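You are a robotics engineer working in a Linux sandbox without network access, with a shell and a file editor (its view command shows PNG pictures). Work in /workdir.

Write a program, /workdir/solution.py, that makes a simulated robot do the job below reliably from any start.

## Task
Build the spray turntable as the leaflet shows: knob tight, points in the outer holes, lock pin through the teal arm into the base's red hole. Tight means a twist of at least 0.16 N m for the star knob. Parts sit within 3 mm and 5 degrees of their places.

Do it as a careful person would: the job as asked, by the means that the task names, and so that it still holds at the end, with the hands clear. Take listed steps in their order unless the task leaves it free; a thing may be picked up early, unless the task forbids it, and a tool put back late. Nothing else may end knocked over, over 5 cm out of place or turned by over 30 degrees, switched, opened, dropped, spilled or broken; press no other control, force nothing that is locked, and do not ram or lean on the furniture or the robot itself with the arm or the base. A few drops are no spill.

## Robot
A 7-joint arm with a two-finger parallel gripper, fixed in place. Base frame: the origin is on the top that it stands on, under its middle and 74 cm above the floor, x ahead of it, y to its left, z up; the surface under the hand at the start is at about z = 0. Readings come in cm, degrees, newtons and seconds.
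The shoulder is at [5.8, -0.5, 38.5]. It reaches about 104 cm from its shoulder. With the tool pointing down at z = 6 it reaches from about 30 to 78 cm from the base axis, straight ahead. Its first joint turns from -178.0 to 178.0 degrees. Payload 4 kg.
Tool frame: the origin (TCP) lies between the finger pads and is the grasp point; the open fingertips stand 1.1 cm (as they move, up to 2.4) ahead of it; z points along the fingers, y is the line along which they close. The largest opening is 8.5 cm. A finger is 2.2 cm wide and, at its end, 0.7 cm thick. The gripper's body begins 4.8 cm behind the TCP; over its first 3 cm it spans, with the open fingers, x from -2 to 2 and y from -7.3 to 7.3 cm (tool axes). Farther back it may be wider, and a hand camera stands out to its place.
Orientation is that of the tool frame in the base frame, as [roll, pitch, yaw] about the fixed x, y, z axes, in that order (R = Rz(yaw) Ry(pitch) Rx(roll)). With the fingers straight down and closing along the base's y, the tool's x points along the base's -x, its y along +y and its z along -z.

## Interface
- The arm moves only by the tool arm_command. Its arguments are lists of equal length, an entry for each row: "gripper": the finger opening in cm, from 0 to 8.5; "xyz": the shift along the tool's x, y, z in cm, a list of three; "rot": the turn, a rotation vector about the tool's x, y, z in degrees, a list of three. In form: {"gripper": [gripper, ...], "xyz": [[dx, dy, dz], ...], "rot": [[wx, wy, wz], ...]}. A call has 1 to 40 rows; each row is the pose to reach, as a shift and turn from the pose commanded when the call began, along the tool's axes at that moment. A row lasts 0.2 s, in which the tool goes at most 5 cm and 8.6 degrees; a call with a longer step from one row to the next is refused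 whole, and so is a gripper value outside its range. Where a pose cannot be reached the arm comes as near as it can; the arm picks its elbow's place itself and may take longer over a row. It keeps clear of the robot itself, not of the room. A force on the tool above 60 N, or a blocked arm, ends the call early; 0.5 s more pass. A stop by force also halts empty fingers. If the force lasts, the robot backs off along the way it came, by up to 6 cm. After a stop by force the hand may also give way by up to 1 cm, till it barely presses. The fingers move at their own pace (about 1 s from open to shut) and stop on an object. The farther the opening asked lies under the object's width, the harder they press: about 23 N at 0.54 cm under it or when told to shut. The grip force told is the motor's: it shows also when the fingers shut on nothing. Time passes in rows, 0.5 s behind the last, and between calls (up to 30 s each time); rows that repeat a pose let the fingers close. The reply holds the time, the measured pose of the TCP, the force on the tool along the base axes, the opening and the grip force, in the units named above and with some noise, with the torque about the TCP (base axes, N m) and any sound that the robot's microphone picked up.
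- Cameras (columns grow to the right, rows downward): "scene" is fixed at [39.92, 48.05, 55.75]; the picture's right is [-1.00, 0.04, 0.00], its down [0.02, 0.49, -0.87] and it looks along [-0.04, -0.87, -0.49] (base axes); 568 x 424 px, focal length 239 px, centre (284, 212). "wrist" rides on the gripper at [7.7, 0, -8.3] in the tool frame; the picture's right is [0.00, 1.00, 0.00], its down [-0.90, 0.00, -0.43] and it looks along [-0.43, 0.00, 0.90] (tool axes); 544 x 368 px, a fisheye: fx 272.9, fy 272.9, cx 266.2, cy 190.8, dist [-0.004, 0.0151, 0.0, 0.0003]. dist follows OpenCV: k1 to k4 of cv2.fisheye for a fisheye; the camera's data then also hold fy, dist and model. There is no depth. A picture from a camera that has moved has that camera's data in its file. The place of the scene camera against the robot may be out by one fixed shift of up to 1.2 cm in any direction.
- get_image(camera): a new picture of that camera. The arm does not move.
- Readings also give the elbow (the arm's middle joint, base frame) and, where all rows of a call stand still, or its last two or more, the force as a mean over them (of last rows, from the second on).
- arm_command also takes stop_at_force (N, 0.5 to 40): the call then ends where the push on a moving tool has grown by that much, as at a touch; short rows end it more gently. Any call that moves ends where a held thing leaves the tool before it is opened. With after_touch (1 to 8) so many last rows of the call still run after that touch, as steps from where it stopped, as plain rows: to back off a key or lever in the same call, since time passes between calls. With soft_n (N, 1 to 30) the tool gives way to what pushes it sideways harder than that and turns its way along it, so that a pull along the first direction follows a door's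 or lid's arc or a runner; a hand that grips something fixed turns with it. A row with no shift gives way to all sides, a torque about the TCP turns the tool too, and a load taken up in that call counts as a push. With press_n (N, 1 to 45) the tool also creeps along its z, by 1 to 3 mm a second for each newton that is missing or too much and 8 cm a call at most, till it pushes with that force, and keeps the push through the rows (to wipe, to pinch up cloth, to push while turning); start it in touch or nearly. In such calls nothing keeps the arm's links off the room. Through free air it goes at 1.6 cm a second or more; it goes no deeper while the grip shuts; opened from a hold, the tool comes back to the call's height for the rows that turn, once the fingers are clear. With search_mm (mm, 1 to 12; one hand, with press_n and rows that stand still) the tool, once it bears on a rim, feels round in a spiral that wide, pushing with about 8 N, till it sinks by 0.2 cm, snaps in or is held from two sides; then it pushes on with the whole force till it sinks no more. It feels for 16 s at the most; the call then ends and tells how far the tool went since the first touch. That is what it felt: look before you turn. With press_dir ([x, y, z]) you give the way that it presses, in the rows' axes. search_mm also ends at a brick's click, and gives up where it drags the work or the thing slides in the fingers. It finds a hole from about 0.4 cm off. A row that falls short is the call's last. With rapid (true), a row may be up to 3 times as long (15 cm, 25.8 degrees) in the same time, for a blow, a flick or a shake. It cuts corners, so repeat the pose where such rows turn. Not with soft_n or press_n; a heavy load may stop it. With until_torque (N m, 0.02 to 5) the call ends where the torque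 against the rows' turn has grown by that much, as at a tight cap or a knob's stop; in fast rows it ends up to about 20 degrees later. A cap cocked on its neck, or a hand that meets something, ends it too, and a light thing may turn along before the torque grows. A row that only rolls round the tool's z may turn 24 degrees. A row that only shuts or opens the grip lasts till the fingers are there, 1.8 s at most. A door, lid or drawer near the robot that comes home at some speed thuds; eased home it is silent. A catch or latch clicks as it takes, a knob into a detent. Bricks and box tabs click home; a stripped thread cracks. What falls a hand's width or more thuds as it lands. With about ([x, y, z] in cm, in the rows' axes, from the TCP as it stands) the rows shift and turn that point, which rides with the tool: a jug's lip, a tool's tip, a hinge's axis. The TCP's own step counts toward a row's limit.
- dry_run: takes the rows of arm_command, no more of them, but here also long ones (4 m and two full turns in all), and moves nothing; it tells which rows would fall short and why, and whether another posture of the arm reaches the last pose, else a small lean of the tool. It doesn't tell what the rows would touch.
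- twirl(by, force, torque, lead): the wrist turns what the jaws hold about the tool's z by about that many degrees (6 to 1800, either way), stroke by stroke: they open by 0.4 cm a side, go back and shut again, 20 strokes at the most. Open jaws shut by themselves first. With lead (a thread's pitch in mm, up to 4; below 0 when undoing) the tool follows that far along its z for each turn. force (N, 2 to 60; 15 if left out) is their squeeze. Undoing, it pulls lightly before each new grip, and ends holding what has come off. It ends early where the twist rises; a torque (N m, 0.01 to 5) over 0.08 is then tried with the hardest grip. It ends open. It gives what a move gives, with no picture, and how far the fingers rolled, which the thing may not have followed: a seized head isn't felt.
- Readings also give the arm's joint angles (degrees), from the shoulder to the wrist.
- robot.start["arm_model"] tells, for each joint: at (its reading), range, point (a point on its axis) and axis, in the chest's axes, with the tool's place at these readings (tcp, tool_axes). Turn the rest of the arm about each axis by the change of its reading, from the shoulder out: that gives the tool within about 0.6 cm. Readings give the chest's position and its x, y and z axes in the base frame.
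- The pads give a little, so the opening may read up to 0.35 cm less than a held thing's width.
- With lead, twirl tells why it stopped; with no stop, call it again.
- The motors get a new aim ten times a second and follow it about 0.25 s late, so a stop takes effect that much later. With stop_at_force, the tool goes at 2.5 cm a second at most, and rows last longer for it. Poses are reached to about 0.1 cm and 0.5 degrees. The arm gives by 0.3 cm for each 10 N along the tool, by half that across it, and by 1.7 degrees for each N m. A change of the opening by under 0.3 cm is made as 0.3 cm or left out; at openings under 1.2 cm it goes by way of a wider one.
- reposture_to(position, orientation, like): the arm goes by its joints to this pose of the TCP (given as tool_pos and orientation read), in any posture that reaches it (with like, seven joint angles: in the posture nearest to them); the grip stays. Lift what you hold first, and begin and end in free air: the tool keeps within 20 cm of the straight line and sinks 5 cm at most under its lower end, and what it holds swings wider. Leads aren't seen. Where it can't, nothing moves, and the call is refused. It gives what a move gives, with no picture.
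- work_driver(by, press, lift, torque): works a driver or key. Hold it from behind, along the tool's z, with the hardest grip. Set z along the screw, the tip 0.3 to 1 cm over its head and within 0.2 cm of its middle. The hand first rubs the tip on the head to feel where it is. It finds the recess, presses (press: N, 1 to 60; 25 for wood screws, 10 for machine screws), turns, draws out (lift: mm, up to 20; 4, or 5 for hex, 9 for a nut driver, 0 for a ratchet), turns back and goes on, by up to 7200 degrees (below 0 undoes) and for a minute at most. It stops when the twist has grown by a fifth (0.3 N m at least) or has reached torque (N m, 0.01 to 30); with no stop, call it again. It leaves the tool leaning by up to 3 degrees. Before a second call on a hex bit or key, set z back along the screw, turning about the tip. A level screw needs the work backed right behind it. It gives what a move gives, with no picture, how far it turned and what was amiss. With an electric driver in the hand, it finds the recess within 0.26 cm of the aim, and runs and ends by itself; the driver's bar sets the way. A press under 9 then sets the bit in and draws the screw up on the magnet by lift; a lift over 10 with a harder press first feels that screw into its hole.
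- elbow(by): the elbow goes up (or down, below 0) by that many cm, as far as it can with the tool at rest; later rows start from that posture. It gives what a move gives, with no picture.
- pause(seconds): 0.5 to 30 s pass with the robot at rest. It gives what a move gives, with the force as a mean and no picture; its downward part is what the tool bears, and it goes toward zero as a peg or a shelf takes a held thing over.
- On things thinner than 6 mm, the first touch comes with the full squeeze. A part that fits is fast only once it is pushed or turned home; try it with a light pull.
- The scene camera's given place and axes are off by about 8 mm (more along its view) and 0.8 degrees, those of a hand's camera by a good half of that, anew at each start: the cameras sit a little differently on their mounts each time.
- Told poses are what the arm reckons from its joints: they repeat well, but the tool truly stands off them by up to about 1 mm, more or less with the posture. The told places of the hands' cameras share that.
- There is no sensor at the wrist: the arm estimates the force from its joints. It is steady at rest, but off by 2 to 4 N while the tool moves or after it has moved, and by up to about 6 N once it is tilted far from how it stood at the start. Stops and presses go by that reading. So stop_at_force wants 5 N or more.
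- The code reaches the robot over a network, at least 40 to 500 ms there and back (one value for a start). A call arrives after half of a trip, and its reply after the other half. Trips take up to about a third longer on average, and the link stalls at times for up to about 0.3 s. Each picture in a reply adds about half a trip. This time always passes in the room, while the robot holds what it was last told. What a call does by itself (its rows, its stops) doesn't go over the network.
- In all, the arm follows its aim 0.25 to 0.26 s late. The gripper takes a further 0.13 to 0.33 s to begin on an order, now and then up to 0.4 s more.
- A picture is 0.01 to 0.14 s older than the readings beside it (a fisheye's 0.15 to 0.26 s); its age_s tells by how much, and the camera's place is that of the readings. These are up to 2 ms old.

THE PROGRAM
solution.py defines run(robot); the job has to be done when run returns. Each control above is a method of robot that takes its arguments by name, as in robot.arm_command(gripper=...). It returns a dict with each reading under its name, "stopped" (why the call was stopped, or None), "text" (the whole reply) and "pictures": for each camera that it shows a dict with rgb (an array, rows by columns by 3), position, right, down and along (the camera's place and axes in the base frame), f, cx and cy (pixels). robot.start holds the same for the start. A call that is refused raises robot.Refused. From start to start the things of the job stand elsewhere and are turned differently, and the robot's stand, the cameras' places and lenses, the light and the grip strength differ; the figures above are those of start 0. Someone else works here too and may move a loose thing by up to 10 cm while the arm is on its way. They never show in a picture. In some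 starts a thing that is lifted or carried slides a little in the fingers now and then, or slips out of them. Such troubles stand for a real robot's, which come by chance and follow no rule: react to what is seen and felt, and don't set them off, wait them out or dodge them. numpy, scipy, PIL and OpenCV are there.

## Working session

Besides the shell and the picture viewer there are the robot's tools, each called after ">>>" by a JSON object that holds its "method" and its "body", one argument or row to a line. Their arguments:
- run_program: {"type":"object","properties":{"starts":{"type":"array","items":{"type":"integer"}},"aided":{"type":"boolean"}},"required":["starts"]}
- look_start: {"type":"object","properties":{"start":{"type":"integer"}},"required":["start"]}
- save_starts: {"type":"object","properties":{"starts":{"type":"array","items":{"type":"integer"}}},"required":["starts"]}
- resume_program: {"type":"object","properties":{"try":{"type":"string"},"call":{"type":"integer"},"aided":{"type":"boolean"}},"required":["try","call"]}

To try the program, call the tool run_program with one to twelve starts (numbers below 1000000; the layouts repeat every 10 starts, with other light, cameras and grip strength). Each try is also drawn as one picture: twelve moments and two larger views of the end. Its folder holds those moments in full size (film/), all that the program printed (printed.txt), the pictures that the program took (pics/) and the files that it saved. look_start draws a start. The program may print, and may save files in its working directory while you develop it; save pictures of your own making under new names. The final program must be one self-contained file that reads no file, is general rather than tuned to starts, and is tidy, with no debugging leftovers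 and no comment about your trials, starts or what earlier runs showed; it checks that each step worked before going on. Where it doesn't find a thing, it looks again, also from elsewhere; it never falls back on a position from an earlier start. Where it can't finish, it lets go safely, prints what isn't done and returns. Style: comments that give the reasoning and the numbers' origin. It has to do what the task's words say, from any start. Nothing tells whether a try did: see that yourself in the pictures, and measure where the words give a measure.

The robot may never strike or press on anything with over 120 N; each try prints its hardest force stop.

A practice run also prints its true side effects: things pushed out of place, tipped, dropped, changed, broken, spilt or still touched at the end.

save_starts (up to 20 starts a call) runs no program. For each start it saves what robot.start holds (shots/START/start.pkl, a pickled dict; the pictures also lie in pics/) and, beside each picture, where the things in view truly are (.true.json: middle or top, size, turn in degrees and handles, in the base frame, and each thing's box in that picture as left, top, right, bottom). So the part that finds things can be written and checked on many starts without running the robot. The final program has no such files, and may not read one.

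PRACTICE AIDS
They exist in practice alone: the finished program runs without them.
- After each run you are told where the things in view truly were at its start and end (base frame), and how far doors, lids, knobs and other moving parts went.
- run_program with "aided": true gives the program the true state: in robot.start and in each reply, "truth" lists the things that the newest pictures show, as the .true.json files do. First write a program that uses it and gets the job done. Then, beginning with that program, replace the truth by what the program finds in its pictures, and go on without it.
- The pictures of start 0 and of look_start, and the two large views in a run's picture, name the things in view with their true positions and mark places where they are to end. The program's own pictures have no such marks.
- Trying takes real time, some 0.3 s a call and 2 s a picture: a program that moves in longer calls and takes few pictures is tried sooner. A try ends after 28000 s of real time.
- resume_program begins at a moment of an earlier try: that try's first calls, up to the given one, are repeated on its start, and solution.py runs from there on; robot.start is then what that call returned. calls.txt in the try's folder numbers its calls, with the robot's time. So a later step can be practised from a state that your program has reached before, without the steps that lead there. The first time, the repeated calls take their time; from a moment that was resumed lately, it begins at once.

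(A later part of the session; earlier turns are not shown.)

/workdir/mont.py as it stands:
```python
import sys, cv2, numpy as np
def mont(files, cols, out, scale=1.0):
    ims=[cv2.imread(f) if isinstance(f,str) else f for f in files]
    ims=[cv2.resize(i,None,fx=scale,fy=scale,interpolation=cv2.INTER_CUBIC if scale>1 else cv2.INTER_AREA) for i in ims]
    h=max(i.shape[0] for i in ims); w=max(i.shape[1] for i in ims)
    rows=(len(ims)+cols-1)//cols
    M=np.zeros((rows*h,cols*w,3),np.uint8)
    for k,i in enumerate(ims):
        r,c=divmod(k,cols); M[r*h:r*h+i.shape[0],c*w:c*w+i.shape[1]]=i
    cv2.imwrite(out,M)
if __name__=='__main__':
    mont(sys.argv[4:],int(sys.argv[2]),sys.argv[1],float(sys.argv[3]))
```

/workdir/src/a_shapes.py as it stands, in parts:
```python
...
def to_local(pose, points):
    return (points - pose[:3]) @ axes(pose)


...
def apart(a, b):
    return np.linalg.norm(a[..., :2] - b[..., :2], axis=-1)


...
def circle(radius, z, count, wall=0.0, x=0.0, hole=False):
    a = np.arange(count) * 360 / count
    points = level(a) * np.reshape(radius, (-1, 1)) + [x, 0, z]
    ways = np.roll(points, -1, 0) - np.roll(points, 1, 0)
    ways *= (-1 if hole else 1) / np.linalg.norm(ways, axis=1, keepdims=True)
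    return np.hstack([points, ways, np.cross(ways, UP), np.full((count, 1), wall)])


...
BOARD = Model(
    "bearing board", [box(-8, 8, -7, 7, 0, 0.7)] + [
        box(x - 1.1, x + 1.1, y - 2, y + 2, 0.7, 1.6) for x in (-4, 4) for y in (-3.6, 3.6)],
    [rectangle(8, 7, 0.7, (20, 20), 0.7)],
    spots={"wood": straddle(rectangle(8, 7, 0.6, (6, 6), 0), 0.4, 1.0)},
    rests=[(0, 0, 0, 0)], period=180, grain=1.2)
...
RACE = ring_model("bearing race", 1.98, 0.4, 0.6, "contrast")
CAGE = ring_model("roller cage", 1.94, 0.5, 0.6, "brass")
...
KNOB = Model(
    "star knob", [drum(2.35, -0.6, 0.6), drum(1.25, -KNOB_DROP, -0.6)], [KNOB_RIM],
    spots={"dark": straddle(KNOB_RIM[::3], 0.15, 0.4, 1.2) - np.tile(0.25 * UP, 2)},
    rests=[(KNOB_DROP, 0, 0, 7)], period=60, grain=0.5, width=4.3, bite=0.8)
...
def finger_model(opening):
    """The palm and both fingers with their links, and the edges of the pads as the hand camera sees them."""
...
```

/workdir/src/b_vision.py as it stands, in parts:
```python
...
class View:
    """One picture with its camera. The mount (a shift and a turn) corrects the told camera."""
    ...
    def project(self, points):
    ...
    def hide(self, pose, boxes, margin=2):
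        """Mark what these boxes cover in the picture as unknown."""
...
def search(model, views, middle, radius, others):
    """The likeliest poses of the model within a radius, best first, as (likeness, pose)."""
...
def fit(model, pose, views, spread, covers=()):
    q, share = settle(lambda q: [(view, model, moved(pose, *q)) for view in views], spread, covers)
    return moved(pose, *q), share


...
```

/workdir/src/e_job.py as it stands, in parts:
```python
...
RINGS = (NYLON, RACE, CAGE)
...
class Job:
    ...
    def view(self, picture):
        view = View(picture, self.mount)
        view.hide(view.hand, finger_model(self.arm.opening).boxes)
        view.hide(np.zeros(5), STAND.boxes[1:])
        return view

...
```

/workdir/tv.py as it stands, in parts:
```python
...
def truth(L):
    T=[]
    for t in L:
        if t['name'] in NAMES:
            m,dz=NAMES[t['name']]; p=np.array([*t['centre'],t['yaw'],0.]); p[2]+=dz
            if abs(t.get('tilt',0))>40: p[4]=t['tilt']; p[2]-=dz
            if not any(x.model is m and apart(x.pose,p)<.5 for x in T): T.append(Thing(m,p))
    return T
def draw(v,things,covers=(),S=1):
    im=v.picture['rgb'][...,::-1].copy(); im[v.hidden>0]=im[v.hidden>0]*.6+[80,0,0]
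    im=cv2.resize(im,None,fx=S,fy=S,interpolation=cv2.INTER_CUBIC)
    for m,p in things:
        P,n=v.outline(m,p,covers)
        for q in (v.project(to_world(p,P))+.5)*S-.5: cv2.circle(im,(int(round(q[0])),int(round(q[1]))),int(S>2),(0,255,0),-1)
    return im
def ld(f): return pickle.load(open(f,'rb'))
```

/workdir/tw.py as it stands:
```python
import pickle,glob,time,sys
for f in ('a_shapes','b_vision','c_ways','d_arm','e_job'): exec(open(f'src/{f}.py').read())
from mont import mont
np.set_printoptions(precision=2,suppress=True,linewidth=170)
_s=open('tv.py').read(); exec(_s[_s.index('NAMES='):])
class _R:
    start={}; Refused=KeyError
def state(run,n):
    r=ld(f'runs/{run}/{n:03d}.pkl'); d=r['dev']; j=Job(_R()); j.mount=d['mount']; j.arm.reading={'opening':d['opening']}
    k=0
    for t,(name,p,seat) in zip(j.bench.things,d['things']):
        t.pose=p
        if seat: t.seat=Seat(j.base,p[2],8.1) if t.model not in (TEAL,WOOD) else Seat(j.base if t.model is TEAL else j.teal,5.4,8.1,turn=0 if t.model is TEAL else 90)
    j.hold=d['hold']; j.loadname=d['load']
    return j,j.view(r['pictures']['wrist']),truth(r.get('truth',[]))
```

```bash
cd /workdir && cat > t23.py <<'E'
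exec(open('tw.py').read())
M=ld('v/mounts.pkl'); data=[]
for s in range(20,30):
    r=ld(f'runs/009_start{s}/006_knob.pkl'); v=View(r['pictures']['wrist'],M[s]); v.hide(v.hand,finger_model(r['state']['opening']).boxes)
    data.append((v,[t for t in truth(r['truth']) if t.model is KNOB][0].pose+[0,0,0,30,0]))
for run,n in (('011_start36',44),('011_start36',45),('011_start36',46),('011_start35',71),('011_start35',70)):
    j,v,T=state(run,n); data.append((v,[t for t in T if t.model is KNOB][0].pose+[0,0,0,30,0]))
def ev(r0,amp,zt,wall,show=False):
    KNOB.edges=circle(r0+amp*np.cos(np.arange(72)*np.pi/6),zt,72,-wall); o=[]
    for v,p in data:
        q,sh=fit(KNOB,p,[v],(.3,.3,0,5,0)); e=to_local(v.hand*[1,1,1,1,0],q[:3])-to_local(v.hand*[1,1,1,1,0],p[:3]); o.append([*e[:2],sh,q[3]-p[3]])
    o=np.array(o)
    if show: print(o.T)
    return o[:,2].mean(),o[:,0].mean(),o[:,0].std()
res=[]
for r0 in (2.15,2.2,2.25):
  for amp in (.12,.17,.22):
    for zc in (-.1,.1):
      for wall in (.3,.5,.7): res.append((ev(r0,amp,zc+wall/2,wall),(r0,amp,zc+wall/2,wall)))
res.sort(key=lambda r:-r[0][0])
for r in res[:8]: print(np.array(r[0]),np.array(r[1]))
ev(*res[0][1],show=True)
ims=[]
for v,p in data[9:]:
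    q,_=fit(KNOB,p,[v],(.3,.3,0,5,0)); u,w=(v.project(q[:3])*4).astype(int); ims.append(draw(v,[(KNOB,q)],S=4)[w-250:w+250,u-250:u+250])
mont(ims,3,'v/a.png',.9)
E
python t23.py
cat > t24.py <<'E'
exec(open('tw.py').read())
M=ld('v/mounts.pkl'); LY=ld('v/layouts.pkl')
for s in range(20,30):
    D=f'runs/009_start{s}/'; T=truth(sum([ld(f)['truth'] for f in glob.glob(D+'00*.pkl')],[]))
    j=Job(_R()); j.mount=M[s]
    def V(f):
        r=ld(f); j.arm.reading={'opening':r['state']['opening']}; return j.view(r['pictures']['wrist'])
    W=[V(f) for f in sorted(glob.glob(D+'00[123]*.pkl'))]; B=[t for t in T if t.model is BOARD]
    for m in (CAGE,RACE):
        o=[]
        for l,p in search(m,W,B[0].pose,8,B):
            c=min([t for t in T if t.model in RINGS],key=lambda t:apart(t.pose,p)); q,sh=fit(m,p,W,(.5,.5,0,0,0)); q2,sh2=fit(m,p,W,(.5,.5,0,0,0),reaches=(2,1.5)) if 0 else (q,sh)
            o.append(f'{c.model.name[:3]} l{l:.2f} e{apart(c.pose,p):.2f}>{apart(c.pose,q):.2f} z{p[2]:.1f} s{sh:.2f}')
        print(s,m.name[-4:],' | '.join(o))
E
python t24.py
```

```text
[0.95 0.13 0.05] [2.25 0.17 0.45 0.7 ]
[0.91 0.13 0.05] [2.25 0.12 0.45 0.7 ]
[0.75 0.13 0.05] [2.25 0.22 0.45 0.7 ]
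[0.74 0.03 0.05] [2.25 0.17 0.25 0.7 ]
[0.7  0.02 0.05] [2.2  0.17 0.35 0.5 ]
[0.7  0.04 0.05] [2.25 0.12 0.25 0.7 ]
[0.69 0.02 0.06] [2.25 0.17 0.25 0.3 ]
[0.67 0.13 0.06] [2.25 0.17 0.35 0.5 ]
[[ 0.18  0.22  0.06  0.17  0.03  0.15  0.1   0.19  0.07  0.11  0.13  0.16  0.18  0.11  0.12]
 [ 0.02 -0.02 -0.06 -0.03 -0.    0.07 -0.02  0.04 -0.02  0.02 -0.04 -0.02  0.06  0.02  0.12]
 [ 0.93  0.97  0.85  0.97  0.97  0.96  0.96  0.92  0.99  0.93  0.99  0.96  0.98  0.93  0.97]
 [-0.65  0.17 -0.07 -0.27  0.72  0.37 -0.14 -0.05 -0.26 -0.39  0.01 -0.08 -0.18  1.13  0.37]]
20 cage rol l0.34 e0.69>0.73 z1.9 s0.61 | bea l0.33 e1.92>1.88 z0.9 s0.57 | nyl l0.31 e1.99>1.80 z0.9 s0.37
20 race bea l0.99 e0.04>0.19 z1.8 s0.93 | bea l0.97 e0.16>0.20 z1.8 s0.88 | nyl l0.92 e0.13>0.19 z1.8 s0.69
21 cage rol l0.42 e0.72>0.65 z1.9 s0.65 | bea l0.37 e2.08>2.17 z0.9 s0.46 | bea l0.29 e1.96>1.99 z0.9 s0.33
21 race bea l0.99 e0.14>0.17 z1.8 s0.91 | bea l0.97 e0.15>0.20 z1.8 s0.84 | nyl l0.96 e0.10>0.17 z1.8 s0.73
22 cage rol l0.56 e0.49>0.79 z1.9 s0.68 | bea l0.35 e2.13>2.16 z0.9 s0.74 | bea l0.32 e2.04>1.94 z0.9 s0.54
22 race bea l0.98 e0.26>0.40 z1.8 s0.94 | bea l0.97 e0.20>0.35 z1.8 s0.87 | nyl l0.91 e0.20>0.25 z1.8 s0.85
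23 cage bea l0.33 e2.21>2.55 z0.9 s0.56 | rol l0.32 e0.57>0.43 z1.9 s0.51 | bea l0.28 e3.42>3.29 z0.9 s0.54
23 race bea l0.99 e0.19>0.26 z1.8 s1.00 | bea l0.98 e0.23>0.27 z1.8 s0.91 | nyl l0.91 e0.26>0.33 z1.8 s0.80
24 cage rol l0.42 e0.67>0.88 z1.9 s0.66 | bea l0.37 e3.54>3.43 z0.9 s0.45 | bea l0.35 e1.10>0.89 z0.9 s0.55
24 race bea l0.98 e0.11>0.21 z1.8 s0.95 | bea l0.95 e0.08>0.11 z1.8 s0.85 | nyl l0.93 e0.06>0.08 z1.8 s0.71
25 cage rol l0.50 e0.75>0.76 z1.9 s0.54 | bea l0.33 e1.41>1.59 z1.9 s0.49 | bea l0.32 e2.29>2.23 z0.9 s0.59
25 race bea l1.00 e0.08>0.19 z1.8 s0.97 | bea l0.99 e0.11>0.21 z1.8 s0.88 | nyl l0.94 e0.12>0.10 z1.8 s0.78
26 cage bea l0.37 e1.32>1.51 z1.9 s0.51 | bea l0.35 e3.78>3.57 z0.9 s0.42 | rol l0.34 e0.75>0.69 z1.9 s0.53
26 race bea l0.96 e0.02>0.12 z1.8 s0.90 | bea l0.94 e0.08>0.14 z1.8 s0.78 | nyl l0.90 e0.06>0.10 z1.8 s0.65
27 cage rol l0.36 e0.52>0.34 z1.9 s0.79 | nyl l0.33 e1.63>1.38 z1.9 s0.40 | bea l0.29 e3.35>3.23 z0.9 s0.48
27 race bea l0.99 e0.11>0.28 z1.8 s0.95 | bea l0.98 e0.10>0.26 z1.8 s0.92 | nyl l0.91 e0.17>0.25 z1.8 s0.72
28 cage rol l0.36 e0.68>1.01 z1.9 s0.69 | bea l0.29 e1.48>1.66 z1.9 s0.34 | bea l0.29 e3.72>3.92 z0.9 s0.55
28 race bea l1.00 e0.10>0.24 z1.8 s1.00 | bea l0.99 e0.14>0.16 z1.8 s0.95 | nyl l0.94 e0.18>0.23 z1.8 s0.85
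29 cage rol l0.44 e0.58>0.70 z1.9 s0.64 | bea l0.34 e1.47>1.28 z1.9 s0.49 | bea l0.32 e1.63>1.32 z0.9 s0.66
29 race bea l0.98 e0.11>0.12 z1.8 s0.85 | bea l0.95 e0.11>0.17 z1.8 s0.85 | nyl l0.94 e0.05>0.10 z1.8 s0.70
```

View /workdir/v/a.png

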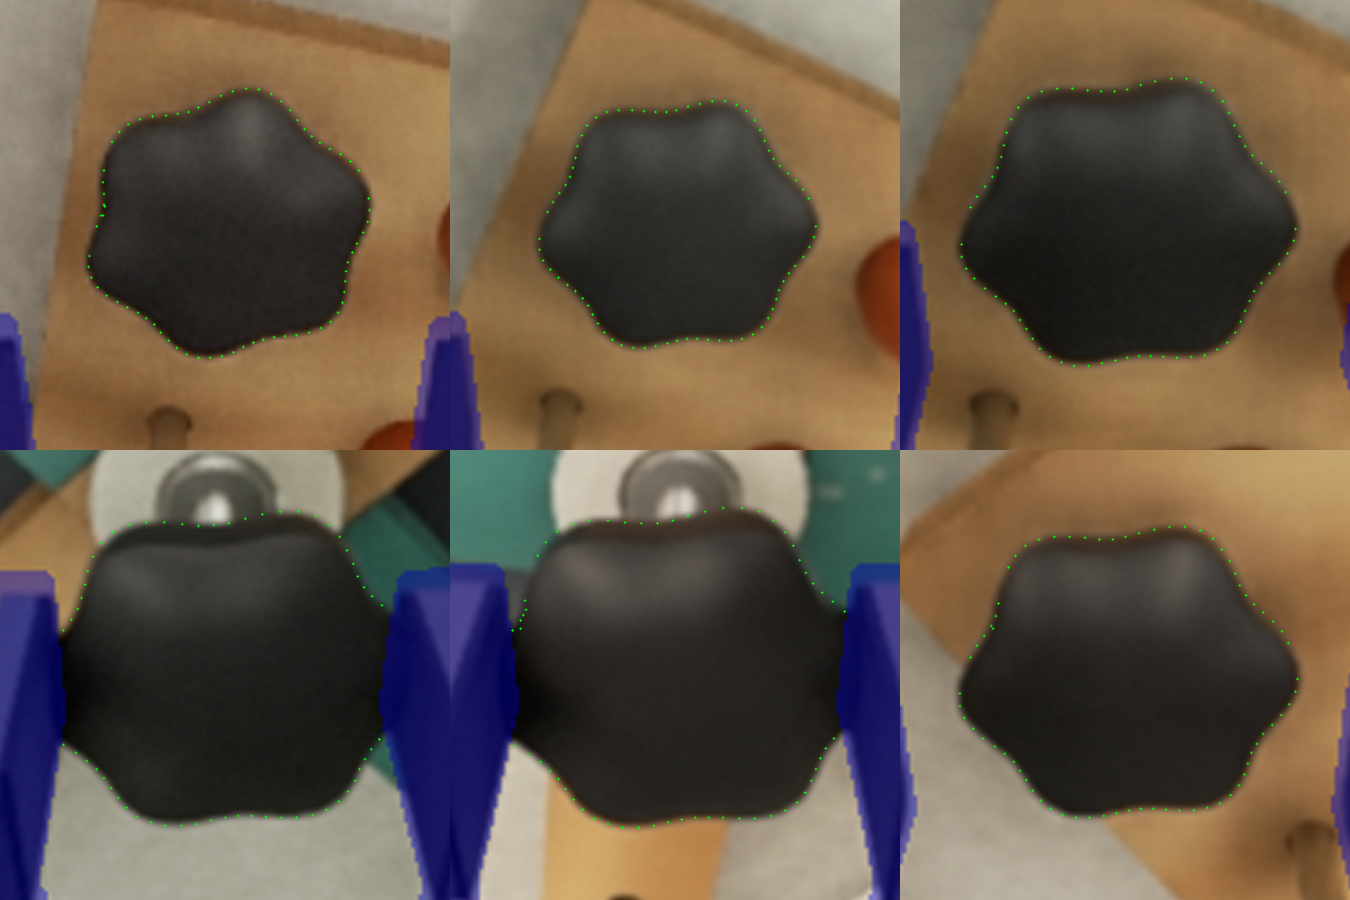

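```bash
cd /workdir && ls && wc -l src/*.py && cat src/a_shapes.py src/b_vision.py
```

```text
clean.py
dev
lg.sh
mk.sh
mont.py
pics
pk.py
runs
shots
solution.py
src
start0
t1.py
t10.py
t11.py
t12.py
t13.py
t14.py
t15.py
t16.py
t17.py
t18.py
t19.py
t2.py
t20.py
t21.py
t22.py
t23.py
t24.py
t3.py
t4.py
t5.py
t6.py
t7.py
t8.py
t9.py
tv.py
tw.py
v
  328 src/a_shapes.py
  289 src/b_vision.py
  212 src/c_ways.py
   79 src/d_arm.py
  446 src/e_job.py
 1354 total
"""Build the spray turntable in the leaflet's order.

The hand camera finds every part by its colour and outline, and looks again before each grip
and each fit. A box model of the work place picks grips and ways that touch nothing. Each step
is checked by what the fingers feel and by a picture; a step that fails is done again from a
fresh survey. Lengths are in cm, angles in degrees.
"""
import collections
import copy
import functools
import itertools

import cv2
import numpy as np
from scipy.spatial.transform import Rotation


class Setback(Exception):
    """A step did not work; the message says what was seen or felt."""


# ---------------------------------------------------------------------------------------------
# Poses. The jaws always close along a level line, so five numbers place the hand or a thing:
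# x, y, z, heading and lean. The axes are forward, left and up; a lean raises the forward axis.
# The hand's forward axis points to its camera, and its up axis away from the fingertips.

UP = np.array([0.0, 0.0, 1.0])
AS_TOOL = np.diag([1.0, -1.0, -1.0])


def wrap(angle):
    return (angle + 180) % 360 - 180


def level(heading):
    a = np.radians(heading)
    return np.stack([np.cos(a), np.sin(a), 0 * a], -1)


def axes(pose):
    lean = np.radians(pose[..., 4:])
    ahead = level(pose[..., 3])
    return np.stack([ahead * np.cos(lean) + UP * np.sin(lean), level(pose[..., 3] + 90),
                     UP * np.cos(lean) - ahead * np.sin(lean)], -1)


def pose_of(place, frame):
    heading = np.degrees(np.arctan2(-frame[0, 1], frame[1, 1]))
    return np.array([*place, heading, np.degrees(np.arctan2(frame[2, 0], frame[2, 2]))])


def to_world(pose, points):
    return np.asarray(points, float) @ axes(pose).swapaxes(-1, -2) + pose[..., None, :3]


def to_local(pose, points):
    return (points - pose[:3]) @ axes(pose)


def moved(pose, ahead=0.0, left=0.0, up=0.0, turn=0.0, lean=0.0):
    shift = ahead * level(pose[3]) + left * level(pose[3] + 90) + up * UP
    return pose + [*shift, turn, lean]


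def flipped(pose):
    """The same place for a thing that looks alike from both ends."""
    return np.array([*pose[:3], pose[3] + 180, -pose[4]])


def hold_of(hand, pose):
    """A thing's pose as the hand sees it."""
    return np.array([*to_local(hand, pose[:3]), wrap(pose[3] - hand[3]), pose[4] - hand[4]])


def carried(hand, hold):
    return np.concatenate([to_world(hand, [hold[:3]])[..., 0, :], hand[..., 3:] + hold[3:]], -1)


def hand_for(pose, hold):
    """The hand's pose that brings a thing, so held, to this pose."""
    hand = np.array([0, 0, 0, *(pose[3:] - hold[3:])])
    hand[:3] = pose[:3] - axes(hand) @ hold[:3]
    return hand


def apart(a, b):
    return np.linalg.norm(a[..., :2] - b[..., :2], axis=-1)


# ---------------------------------------------------------------------------------------------
# Shapes. A box is its middle, its half sizes and the radius of its upright corners. An edge is
# a row of points, each with its direction, its outward normal and the depth of the wall below
# (negative if the wall is rounded off at the top).

def box(x0, x1, y0, y1, z0, z1, corner=0.0):
    low, high = np.sort([[x0, y0, z0], [x1, y1, z1]], 0)
    return np.array([*(high + low) / 2, *(high - low) / 2, corner])


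def drum(radius, z0, z1, x=0.0, y=0.0):
    return box(x - radius, x + radius, y - radius, y + radius, z0, z1, radius)


def box_distance(b, points):
    q = np.abs(points - b[:3]) - b[3:6]
    x, y, z = q[..., 0] + b[6], q[..., 1] + b[6], q[..., 2]
    flat = np.hypot(np.maximum(x, 0), np.maximum(y, 0)) + np.minimum(np.maximum(x, y), 0) - b[6]
    return np.hypot(np.maximum(flat, 0), np.maximum(z, 0)) + np.minimum(np.maximum(flat, z), 0)


def box_skin(b, step):
    """Points on a box's surface, at most about a step apart."""
    ticks = [np.linspace(-1, 1, int(np.ceil(2 * half / step)) + 1) for half in b[3:6]]
    q = np.array([p for p in itertools.product(*ticks) if max(map(abs, p)) == 1])
    if b[6]:
        q[:, :2] /= np.maximum(np.linalg.norm(q[:, :2], axis=1, keepdims=True), 1)
    return b[:3] + q * b[3:6]


def line(a, b, count, wall=0.0):
    """A straight edge; seen from above, its thing lies to the left of the way from a to b."""
    a, b = np.array(a, float), np.array(b, float)
    way = (b - a) / np.linalg.norm(b - a)
    points = a + (np.arange(count)[:, None] + 0.5) / count * (b - a)
    return np.hstack([points, np.tile([*way, *np.cross(way, UP), wall], (count, 1))])


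def circle(radius, z, count, wall=0.0, x=0.0, hole=False):
    a = np.arange(count) * 360 / count
    points = level(a) * np.reshape(radius, (-1, 1)) + [x, 0, z]
    ways = np.roll(points, -1, 0) - np.roll(points, 1, 0)
    ways *= (-1 if hole else 1) / np.linalg.norm(ways, axis=1, keepdims=True)
    return np.hstack([points, ways, np.cross(ways, UP), np.full((count, 1), wall)])


def rectangle(half_x, half_y, z, counts, wall):
    c = [(-half_x, -half_y, z), (half_x, -half_y, z), (half_x, half_y, z), (-half_x, half_y, z)]
    return np.vstack([line(c[k], c[(k + 1) % 4], counts[k % 2], wall) for k in range(4)])


def lathe(*profile):
    """Points on a convex body of revolution with this (radius, z) profile."""
    return np.vstack([circle(radius, z, 36)[:, :3] for radius, z in profile])


def straddle(edge, *gaps):
    """Pairs of spots, one inside and one outside of an edge."""
    return np.vstack([np.hstack([edge[:, :3] - gap * edge[:, 6:9], edge[:, :3] + gap * edge[:, 6:9]])
                      for gap in gaps])


class Model:
    """What a kind of thing looks like, what room it takes and how it is gripped.

    boxes: its bulk. edges, hulls: its crisp edges and its round, convex bodies.
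    spots: by paint, pairs of spots of which the first has that paint and the second has not.
    rests: how it can lie, as (height over its support, lean, lowest and highest such support).
    period: the turn after which it looks the same, 0 if it is round. grain: the search step.
    width: across the grip. bite: how far the fingertips should reach past its origin.
    """

    def __init__(self, name, boxes, edges=(), hulls=(), spots=None, rests=(), period=0, grain=1.0,
                 width=0.0, bite=0.0):
        self.name, self.boxes, self.hulls, self.spots = name, boxes, hulls, spots
        self.edges = np.vstack([np.empty((0, 10)), *edges])
        self.rests, self.period, self.grain = rests, period, grain
        self.width, self.bite = width, bite
        self.skin = np.vstack([box_skin(b, 1.7) for b in boxes]) if width else None


# All sizes of the job's things are measured from close pictures of the hand camera. The origin
# of a part is where it is gripped; that of the other things is on the table.

HOLE = 0.41                        # radius of the holes for the pin and the points
RED_HOLE, OUTER_HOLE = 5.5, 15.0   # their distances from the spindle
DISC_TOP, HUB_TOP, CROSS_TOP, STUD_TOP = 1.5, 3.2, 6.3, 8.1

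BASE = Model(
    "base", [drum(8.5, 0, DISC_TOP), drum(2.2, DISC_TOP, HUB_TOP), drum(1.0, HUB_TOP, STUD_TOP)],
    [circle(8.5, DISC_TOP, 120, 1.05), circle(1.2, DISC_TOP, 24, x=RED_HOLE),
     circle(HOLE, DISC_TOP, 8, x=RED_HOLE)],
    spots={"dark": straddle(circle(8.5, 1.2, 18), 0.6, 1.5, 3.0),
           "red": straddle(circle(1.5, DISC_TOP, 8, x=RED_HOLE), 0.7)},
    rests=[(0, 0, 0, 0)], period=360, grain=1.5)

BOARD = Model(
    "bearing board", [box(-8, 8, -7, 7, 0, 0.7)] + [
        box(x - 1.1, x + 1.1, y - 2, y + 2, 0.7, 1.6) for x in (-4, 4) for y in (-3.6, 3.6)],
    [rectangle(8, 7, 0.7, (20, 20), 0.7)],
    spots={"wood": straddle(rectangle(8, 7, 0.6, (6, 6), 0), 0.4, 1.0)},
    rests=[(0, 0, 0, 0)], period=180, grain=1.2)

BLOCK = Model(
    "point block", [box(-8.5, 8.5, -6, 6, 0, 2.4)], [rectangle(8.5, 6, 2.4, (20, 16), 2.4)],
    spots={"warm": straddle(rectangle(8.5, 6, 1.6, (6, 5), 0), 0.6, 1.4)},
    rests=[(0, 0, 0, 0)], period=180, grain=1.2)


def ring_model(name, radius, thickness, bite, paint):
    top = thickness / 2
    spots = [straddle(circle(radius, top / 2, 17), 0.12, 0.3),
             straddle(circle(1.04, top / 2, 13, hole=True), 0.15, 0.35)]
    return Model(name, [drum(radius + 0.2, -top, top)],
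                 [circle(radius, top, 48, thickness), circle(1.04, top, 32, thickness, hole=True)],
                 spots={paint: np.vstack(spots)}, rests=[(top, 0, 0, 7)], grain=0.3,
                 width=2 * radius, bite=top + bite)


# The rails leave 0.9 cm under a ring, so the fingertips can reach 0.6 cm below it. The washer
# is set down on the cross, where they can't: it is gripped less deep.
RACE = ring_model("bearing race", 1.98, 0.4, 0.6, "contrast")
CAGE = ring_model("roller cage", 1.94, 0.5, 0.6, "brass")
NYLON = ring_model("nylon washer", 2.2, 0.4, 0.25, "contrast")


def arm_model(name, paint, bore_height, holes):
    rim = rectangle(17, 2, 0.9, (56, 6), 1.8)
    edges = [rim[np.abs(rim[:, 0]) > 2.4], circle(1.04, bore_height, 24)]
    edges += [circle(HOLE, 0.9, 12, x=side * x) for x in holes for side in (1, -1)]
    return Model(name, [box(-17, 17, -2, 2, -0.9, 0.9)], edges,
                 spots={paint: straddle(rectangle(17, 2, 0.6, (10, 3), 0), 0.6, 1.5)},
                 rests=[(0.9, 0, 0, 2.5)], period=180, grain=1.2, width=4.0, bite=0.7)


TEAL = arm_model("teal arm", "teal", 0.0, (RED_HOLE, 11, OUTER_HOLE))
WOOD = arm_model("wooden arm", "wood", 0.9, (11, OUTER_HOLE))

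KNOB_DROP, PIN_DROP, PEG_DROP = 2.2, 6.7, 2.1   # from the origin down to the lower end

# The knob's six lobes have a rounded rim. It is gripped across two flats.
KNOB_RIM = circle(2.2 + 0.15 * np.cos(np.arange(72) * np.pi / 6), 0.25, 72, -0.5)
KNOB = Model(
    "star knob", [drum(2.35, -0.6, 0.6), drum(1.25, -KNOB_DROP, -0.6)], [KNOB_RIM],
    spots={"dark": straddle(KNOB_RIM[::3], 0.15, 0.4, 1.2) - np.tile(0.25 * UP, 2)},
    rests=[(KNOB_DROP, 0, 0, 7)], period=60, grain=0.5, width=4.3, bite=0.8)

PIN = Model(
    "lock pin", [drum(0.9, -1.1, 1.2), drum(0.37, -PIN_DROP, -1.1)],
    hulls=[lathe((0.9, -1.1), (0.9, 0.8), (0.6, 1.2)), lathe((0.37, -1.1), (0.37, -PIN_DROP + 0.2), (0.2, -PIN_DROP))],
    spots={"red": np.vstack([straddle(circle(r, z, 6), gap) for r, z, gap in
                             ((1.1, -0.8, 0.5), (1.1, 0.7, 0.5), (1.0, 0, 0.9))])},
    rests=[(PIN_DROP - 2.0, 0, 2.3, 2.5), (0.98, 85, 0, 7)], grain=0.4, width=1.8, bite=1.0)

POINT = Model(
    "painting point", [drum(1.2, -0.6, 1.2), drum(0.7, 1.2, 3.4), drum(0.35, -PEG_DROP, -0.6)],
    hulls=[lathe((1.2, -0.6), (1.2, 0.6), (0.15, 3.4)), lathe((0.35, -0.6), (0.35, -PEG_DROP))],
    spots={"orange": np.vstack([straddle(circle(r, z, 6), gap) for r, z, gap in
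                                ((1.3, -0.4, 0.4), (1.3, 0.5, 0.4), (1.0, 1.7, 0.6), (1.0, 2.8, 0.95),
                                 (1.0, -1.6, 0.95))])},
    rests=[(0.6, 0, 2.3, 7), (PEG_DROP, 0, 0, 2), (1.33, 111, 0, 7)], grain=0.4, width=2.4, bite=0.45)

# The leaflet is an A3 sheet on a prop, with its origin in the middle of its lower edge. Its
# boxes are 1.5 cm too large, as it is only found roughly. The wall is somewhere behind it.
SHEET = np.array([-13.4, 0, 26.5])


def sheet_spots():
    def spot(across, rise):
        return [*(SHEET * rise + [0, across, 0])]

    pairs = []
    for gap in (1.5, 3.5):
        pairs += [spot(y, gap / 25) + [gap, y, 0] for y in np.linspace(-17, 17, 10)]
        pairs += [spot(y, 1 - gap / 25) + spot(y, 1 + gap / 25) for y in np.linspace(-17, 17, 5)]
        pairs += [spot(s * (20 - gap), r) + spot(s * (21 + gap), r) for s in (1, -1) for r in np.linspace(0.1, 0.9, 7)]
    return np.array(pairs + [spot(y, r) + [5, y, 0] for y in np.linspace(-15, 15, 5) for r in (0.3, 0.5, 0.7)])


LEAFLET = Model(
    "leaflet", [box(-21, 1.5 + SHEET[0] * k / 8, -22.5, 22.5, 0, 1.5 + SHEET[2] * (k + 1) / 8)
                for k in range(8)] + [box(-60, -22, -150, 150, 0, 150)],
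    spots={"print": sheet_spots()})

# The robot's own stand: foot, plate, column and pole.
STAND = Model("stand", [drum(13, 0, 6), box(-9, 12, -14, 21, 6, 10), drum(5, 10, 45, 6, 0),
                        drum(3, 10, 100, -5.5, 17)])


def tip_reach(opening):
    """How far the fingertips stand ahead of the TCP: the fingers swing on links as they shut."""
    return float(np.interp(opening, [0, 2.4, 4, 5.5, 7, 8.5], [2.42, 2.4, 2.26, 2.01, 1.64, 1.12]))


def finger_model(opening):
    """The palm and both fingers with their links, and the edges of the pads as the hand camera sees them."""
    y, tip = opening / 2, -tip_reach(opening)
    boxes, edges, spots = [box(-3.8, 3.8, -4.3, 4.3, 7.8, 14)], [], []
    for s in (1, -1):
        inner, outer, end, root = s * (y + 0.02), s * (y + 0.67), tip + 0.31, tip + 3.72
        boxes += [box(-1.1, 1.1, inner, outer, tip, root),
                  box(-1.1, 1.1, outer, s * (y + 1.5), tip + 1, root),
                  box(-1.4, 1.4, s * max(y - 0.1, 0), s * (y + 3.2), root, tip + 6),
                  box(-2, 2, s * min(y, 1.6), s * min(y + 4.6, 7.3), tip + 6, tip + 11)]
        # The pad's corner is rounded, so its side ends 0.3 cm short of the tip.
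        edges += [line((1.1, inner + s * 0.1, end), (1.1, outer - s * 0.1, end), 8),
                  line((0.7, inner, tip), (-0.8, inner, tip), 10),
                  line((-1.1, inner, end + 0.4), (-1.1, inner, root - 0.2), 14),
                  line((1.1, outer, end + 0.1), (1.1, outer, end + 0.7), 5),
                  line((1.1, inner + s * 0.25, root), (1.1, outer - s * 0.1, root), 5)]
        for gap in (0.08, 0.2):
            spots += [[-1.1, inner + s * gap, z, -1.1, inner - s * gap, z] for z in (tip + 1, tip + 2.5)]
            spots += [[1.1 - gap, inner + s * w, end + gap, 1.1 + gap, inner + s * w, end - gap]
                      for w in (0.15, 0.4)]
    return Model("fingers", boxes, edges, spots={"shade": np.array(spots)}, width=8.5)


class Thing:
    def __init__(self, model, pose=None):
        self.model, self.pose = model, pose
        self.seat = None   # set once it is built in

    def distance(self, points):
        local = to_local(self.pose, points)
        return np.min([box_distance(b, local) for b in self.model.boxes], 0)


def support(things, points):
    """The height of what a small thing would lie on at these places."""
    height = np.zeros(len(points))
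    for thing in things:
        if thing.model in (BASE, BOARD, BLOCK, TEAL, WOOD):
            local = to_local(thing.pose, points) * [1, 1, 0]
            for b in thing.model.boxes[:1 if thing.model is BASE else None]:
                over = box_distance(b, local + UP * b[2]) < 0
< truncated lines 371-384 >
...) / (full - none), 0, 1)


class View:
    """One picture with its camera. The mount (a shift and a turn) corrects the told camera."""

    def __init__(self, picture, mount=np.zeros(6)):
        self.picture = picture
        told = np.array([picture["right"], picture["down"], picture["along"]]).T
        self.told = Rotation.from_matrix(told).as_matrix()
        frame = self.told @ CAMERA_AXES.T
        self.hand = pose_of(picture["position"] - frame @ CAMERA_PLACE, frame)
        self.set_mount(mount)
        rgb = cv2.GaussianBlur(picture["rgb"].astype(np.float32), (0, 0), 0.7) + 4
        rows, columns = np.indices(rgb.shape[:2])
        # The fisheye's picture is black beyond about 63 degrees from its axis.
        radius = np.hypot(columns - picture["cx"], rows - picture["cy"]) / picture["f"]
        self.hidden = np.uint8((radius > 1.09) & ("dist" in picture))
        self.hidden[[0, -1]] = self.hidden[:, [0, -1]] = 1
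        self.rgb = rgb / self.white(rgb)
        self.paints = self.sort_paints()

    def set_mount(self, mount):
        self.place = self.picture["position"] + self.told @ mount[:3]
        self.axes = self.told @ Rotation.from_rotvec(np.radians(mount[3:])).as_matrix()
        return self

    def white(self, rgb):
        """The table is neutral and the brightest large thing in reach: it shows the light."""
        reach = [level(a) * r for a in range(0, 360, 2) for r in range(20, 85)]
        column, row, seen = self.pixels(np.array(reach))
        colours = rgb[row[seen], column[seen]] if seen.sum() > 100 else rgb.reshape(-1, 3)
        bright = colours[:, 2] >= np.median(colours[:, 2])
        return np.median(colours[bright], 0)

    def sort_paints(self):
        """Maps from 0 to 1. Colour ratios don't change with the light; each limit lies midway
        between the ratios of the things that it has to tell apart."""
        r, g, b = np.log(self.rgb).transpose(2, 0, 1)
        red, blue, light = r - g, b - g, (r + g + b) / 3
        warm = ramp(blue, -0.09, -0.18)
        detail = np.abs(light - cv2.GaussianBlur(light, (0, 0), 2.5))
        return {"teal": ramp(red, -0.2, -0.35),
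                "warm": warm,
                "wood": warm * ramp(red, 0.5, 0.35),
                "brass": 10 * np.clip(-blue - red, 0, 0.6) * ramp(red, -0.1, 0),
                "orange": ramp(red, 0.35, 0.52) * ramp(blue, -0.33, -0.5),
                "red": ramp(red, 0.25, 0.5) * ramp(blue + 0.5 * red, -0.05, 0.1),
                "dark": ramp(light, -0.3, -0.45) * ramp(blue, -0.13, -0.06) * ramp(abs(red), 0.3, 0.2),
                "shade": ramp(light, -0.3, -0.8),
                "print": ramp(cv2.GaussianBlur(detail, (0, 0), 4), 0.012, 0.035),
                "contrast": self.rgb}

    def project(self, points):
        q = (points - self.place) @ self.axes
        lens = self.picture
        if "dist" in lens:
            off_axis = np.hypot(q[..., 0], q[..., 1]) + 1e-9
            angle = np.arctan2(off_axis, q[..., 2])
            scale = angle * np.polyval([*lens["dist"][::-1], 1], angle ** 2) / off_axis
        else:
            scale = 1 / np.maximum(q[..., 2], 1e-3)
        return q[..., :2] * scale[..., None] * [lens["f"], lens.get("fy", lens["f"])] + [lens["cx"], lens["cy"]]

    def pixels(self, points):
        last = np.array(self.hidden.shape[::-1]) - 1
        uv = np.clip(np.rint(self.project(points)), 0, last).astype(int)
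        return uv[..., 0], uv[..., 1], self.hidden[uv[..., 1], uv[..., 0]] == 0

    def hide(self, pose, boxes, margin=2):
        """Mark what these boxes cover in the picture as unknown."""
        for b in boxes:
            points = to_world(pose, box_skin(b, max(b[3:6]) / 2))
            points = points[(points - self.place) @ self.axes[:, 2] > 0.5]
            if len(points) > 2:
                hull = cv2.convexHull(np.int32(np.clip(self.project(points), -3000, 3000)))
                cv2.fillConvexPoly(self.hidden, hull, 1)
                cv2.polylines(self.hidden, [hull], True, 1, 2 * margin)

    def outline(self, model, pose, covers):
        """Points of the model that should show as edges, and their normals in the picture."""
        def pixel(points):
            return self.project(to_world(pose, points))

        top, way, out, wall = np.split(model.edges, [3, 6, 9], 1)
        foot = top - np.abs(wall) * UP
        way = pixel(top + 0.01 * way) - pixel(top)
        # A wall that faces the camera ends at its foot; its top blurs into that unless it is tall.
        facing = (np.sum(out * (to_local(pose, self.place) - top), 1) > 0) & (wall[:, 0] != 0)
        (du, dv), (wu, wv) = (pixel(foot) - pixel(top)).T, way.T
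        crisp = ~facing | (np.abs(du * wv - dv * wu) > 3 * np.hypot(wu, wv)) & (wall[:, 0] > 0)
        points, ways = [top[crisp], foot[facing]], [way[crisp], way[facing]]
        hulls = [cv2.convexHull(np.float32(pixel(body)), returnPoints=False)[:, 0] for body in model.hulls]
        for body, hull in zip(model.hulls, hulls):
            loop = body[[*hull, hull[0]]]
            run = np.cumsum([0, *np.linalg.norm(np.diff(pixel(loop), axis=0), axis=1)])
            at = np.arange(0.5, run[-1] - 0.5, 2.0)
            here, onward = (np.stack([np.interp(s, run, c) for c in loop.T], 1) for s in (at, at + 0.4))
            free = np.ones(len(at), bool)
            for other, corners in zip(model.hulls, hulls):
                if other is not body:
                    polygon = np.float32(pixel(other[corners]))
                    free &= [cv2.pointPolygonTest(polygon, tuple(p), True) < -1.5 for p in pixel(here)]
            points.append(here[free])
            ways.append((pixel(onward) - pixel(here))[free])
        points, ways = np.vstack(points), np.vstack(ways)
        world = to_world(pose, points)
        seen = self.pixels(world)[2]
        sight = self.place - world
        sight /= np.linalg.norm(sight, axis=1, keepdims=True)
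        rays = world[:, None] + sight[:, None] * np.arange(0.6, 12, 0.5)[:, None]
        for thing in covers:
            seen &= thing.distance(rays).min(1) > 0.1
        normals = ways[:, ::-1] * [1, -1] / (np.linalg.norm(ways, axis=1, keepdims=True) + 1e-12)
        return points[seen], normals[seen]

    def edge_offsets(self, pixels, normals, reach):
        """How far along each normal the best edge within reach lies; NaN where there is none."""
        if not len(pixels):
            return np.empty(0)
        steps = np.arange(-reach - 1, reach + 1.01, 0.25)
        across = pixels[:, None] + steps[:, None] * normals[:, None]
        beside = normals[:, None, ::-1] * [1, -1]
        profile = np.mean([cv2.remap(self.rgb, np.float32(across + k * beside), None, cv2.INTER_CUBIC,
                                     borderMode=cv2.BORDER_REPLICATE) for k in (-1, 0, 1)], 0)
        slope = np.linalg.norm(profile[:, 4:] - profile[:, :-4], axis=-1)
        before, at, after, steps = slope[:, :-2], slope[:, 1:-1], slope[:, 2:], steps[3:-3]
        # A step of 2.5 % of the table's brightness per pixel stands clear of the cameras' grain.
        peaks = (at >= before) & (at > after) & (at > 0.025)
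        merit = peaks * np.sqrt(at) * np.exp(-0.5 * (steps / reach) ** 2)
        best = np.arange(len(merit)), merit.argmax(1)
        bend = np.minimum(before[best] - 2 * at[best] + after[best], -1e-9)
        return np.where(merit[best] > 0, steps[best[1]] + 0.125 * (before[best] - after[best]) / bend, np.nan)


def likeness(model, poses, views):
    """From 0 to 1: how well the paints in the pictures agree with the model at each pose."""
    if len(poses) > 4000:
        return np.concatenate([likeness(model, part, views) for part in np.array_split(poses, 2)])
    total, count, spots = np.zeros(len(poses)), np.zeros(len(poses)), 0
    for paint, pairs in model.spots.items():
        points = to_world(poses, pairs.reshape(-1, 3))
        spots += len(pairs)
        for view in views:
            column, row, seen = view.pixels(points)
            values = view.paints[paint][row, column]
            step = values[:, ::2] - values[:, 1::2]
            if paint == "contrast":
                # Steel and nylon take on any shade, but no warm colour.
                step = ramp(np.linalg.norm(step, axis=-1), 0.04, 0.2) * (1 - 0.7 * view.paints["warm"][row, column][:, ::2])
            step = np.clip(step, -1, 1)
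            seen = seen[:, ::2] & seen[:, 1::2]
            total += (step * seen).sum(1)
            count += seen.sum(1)
    # A thing of which little is in view earns little.
    return total / np.maximum(count, 0.55 * spots)


def polish(model, pose, views, steps):
    """Climb to the best likeness nearby, by these steps (see moved) and then by finer ones."""
    moves = np.array(list(itertools.product(*[(0, -s, s) if s else (0,) for s in steps])))
    for scale in (1, 1, 0.5, 0.5, 0.25):
        poses = np.array([moved(pose, *move) for move in moves * scale])
        scores = likeness(model, poses, views)
        pose = poses[scores.argmax()]
    return scores.max(), pose


def search(model, views, middle, radius, others):
    """The likeliest poses of the model within a radius, best first, as (likeness, pose)."""
    ticks = np.arange(-int(radius / model.grain), int(radius / model.grain) + 1) * model.grain
    places = np.stack(np.meshgrid(ticks, ticks, [0.0]), -1).reshape(-1, 3)
    places = places[np.linalg.norm(places, axis=1) <= radius] + [*middle[:2], 0]
    floor = support(others, places) if model.width else np.zeros(len(places))
    if model in (TEAL, WOOD):
        floor[:] = 0
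    found = []
    for height, lean, lowest, highest in model.rests:
        seeds = (places + (floor + height)[:, None] * UP)[(floor >= lowest) & (floor <= highest)]
        for thing in others:
            if not thing.seat or thing.model in (POINT, PIN, KNOB, NYLON):
                if bool(thing.model.width) == bool(model.width):
                    seeds = seeds[apart(seeds, thing.pose) > 1.8]
            if thing.model in (STAND, LEAFLET):
                seeds = seeds[thing.distance(seeds) > -0.5]
        period = 360 if lean else model.period
        turn = 10 if model.grain > 1 else 20
        paint = next(iter(model.spots))
        if paint not in ("contrast", "brass"):
            # Only places with some of the paint about them are worth the full test.
            about = seeds[:, None] + model.spots[paint][::4, :3].clip(-2.5, 2.5) * [1, 1, 0]
            hits = np.zeros(len(seeds))
            for view in views:
                column, row, seen = view.pixels(about)
                hits = np.maximum(hits, (view.paints[paint][row, column] * seen).mean(1))
            seeds = seeds[hits > 0.25]
        poses = np.array([[*seed, heading, lean] for seed in seeds for heading in range(0, period or 1, turn)])
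        scores = likeness(model, poses, views) if len(poses) else np.zeros(1)
        for _ in range(3):
            if scores.max() > 0.15:
                best = poses[scores.argmax()]
                step = model.grain / 2
                found.append(polish(model, best, views, (step, step, 0, turn / 3 * bool(period), 0)))
                scores[apart(poses, best) < 3 * model.grain + 1] = 0
    return sorted(found, key=lambda pair: -pair[0])


def find_leaflet(views, base):
    """The leaflet stands near the work and faces it."""
    poses = np.array([[*(base[:3] + level(side) * distance), side + 180 + turn, 0]
                      for distance in np.arange(11, 45, 2.0) for side in np.arange(0, 360, 120 / distance)
                      for turn in range(-72, 73, 8)])
    scores = likeness(LEAFLET, poses, views)
    return polish(LEAFLET, poses[scores.argmax()], views, (1.5, 1.5, 0, 5, 0))


def settle(scene, spread, covers=(), reaches=(5, 3, 2, 1.5)):
    """Fit models to the edges in pictures.

    scene(q) lists (view, model, pose) for the unknowns q, which are expected within their spread
    of 0. Returns q and the share of the visible outline that lies within a pixel of an edge.
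    """
    q, spread = np.zeros(len(spread)), np.maximum(spread, 1e-4)
    for reach in reaches:
        marks, sought = [], 0
        for view, model, pose in scene(q):
            points, normals = view.outline(model, pose, covers)
            pixels = view.project(to_world(pose, points))
            offsets = view.edge_offsets(pixels, normals, reach)
            found = ~np.isnan(offsets)
            marks.append((points[found], normals[found], (np.sum(pixels * normals, 1) + offsets)[found]))
            sought += len(points)

        def misfit(q):
            return np.concatenate([np.sum(view.project(to_world(pose, points)) * normals, 1) - edge
                                   for (view, _, pose), (points, normals, edge) in zip(scene(q), marks)])

        error = misfit(q)
        if len(error) < 12:
            return q, 0.0
        slopes = np.stack([misfit(q + step) - error for step in np.eye(len(q)) * 1e-3], 1) * 1e3
        for _ in range(5):
            # Neighbouring edge points err together, so the outline counts as a dozen readings
            # of 0.35 px for each picture. Stray edges are weighted down.
            weight = 100 * len(marks) / len(error) / (1 + (error / max(0.4, reach / 4)) ** 2)
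            step = -np.linalg.solve(slopes.T * weight @ slopes + np.diag(spread ** -2.0),
                                    slopes.T @ (weight * error) + q / spread ** 2)
            q, error = q + step, error + slopes @ step
    return q, np.sum(np.abs(error) < 1) / sought


def fit(model, pose, views, spread, covers=()):
    q, share = settle(lambda q: [(view, model, moved(pose, *q)) for view in views], spread, covers)
    return moved(pose, *q), share


def calibrate(views, openings, base):
    """The hand camera's true mount. The pads, which ride with it, fix its place; the base, seen
    from afar at several headings, fixes its turn."""
    fingers = [finger_model(opening) for opening in openings]
    # A shift of the camera looks like the opposite shift of the fingers.
    ticks = np.arange(-1.3, 1.31, 0.07)
    shifts = np.array(list(itertools.product(ticks, ticks, np.arange(-1.8, 1.81, 0.3))))
    scores = sum(likeness(model, view.hand - np.pad(shifts @ view.told.T, ((0, 0), (0, 2))), [view])
                 for view, model in zip(views, fingers))
    rough = np.array([*shifts[scores.argmax()], 0, 0, 0])

    def pads(q):
        return [(copy.copy(view).set_mount(rough + q[:6]), model, view.hand) for view, model in zip(views, fingers)]

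    def pads_and_base(q):
        return pads(q) + [(view, BASE, moved(base, q[6], q[7], 0, q[8])) for view, _, _ in pads(q)]

    q, share = settle(pads, [0.4, 0.4, 0.6, 0.5, 0.5, 0.5], reaches=(5, 4, 3, 2))
    rough = rough + q
    base = polish(BASE, base, [view.set_mount(rough) for view in views], (0.5, 0.5, 0, 5, 0))[1]
    q, _ = settle(pads_and_base, [0.4, 0.4, 0.4, 0.8, 0.8, 0.8, 1, 1, 10], reaches=(6, 4, 3, 2, 1.5, 1.5))
    return rough + q[:6], share
```

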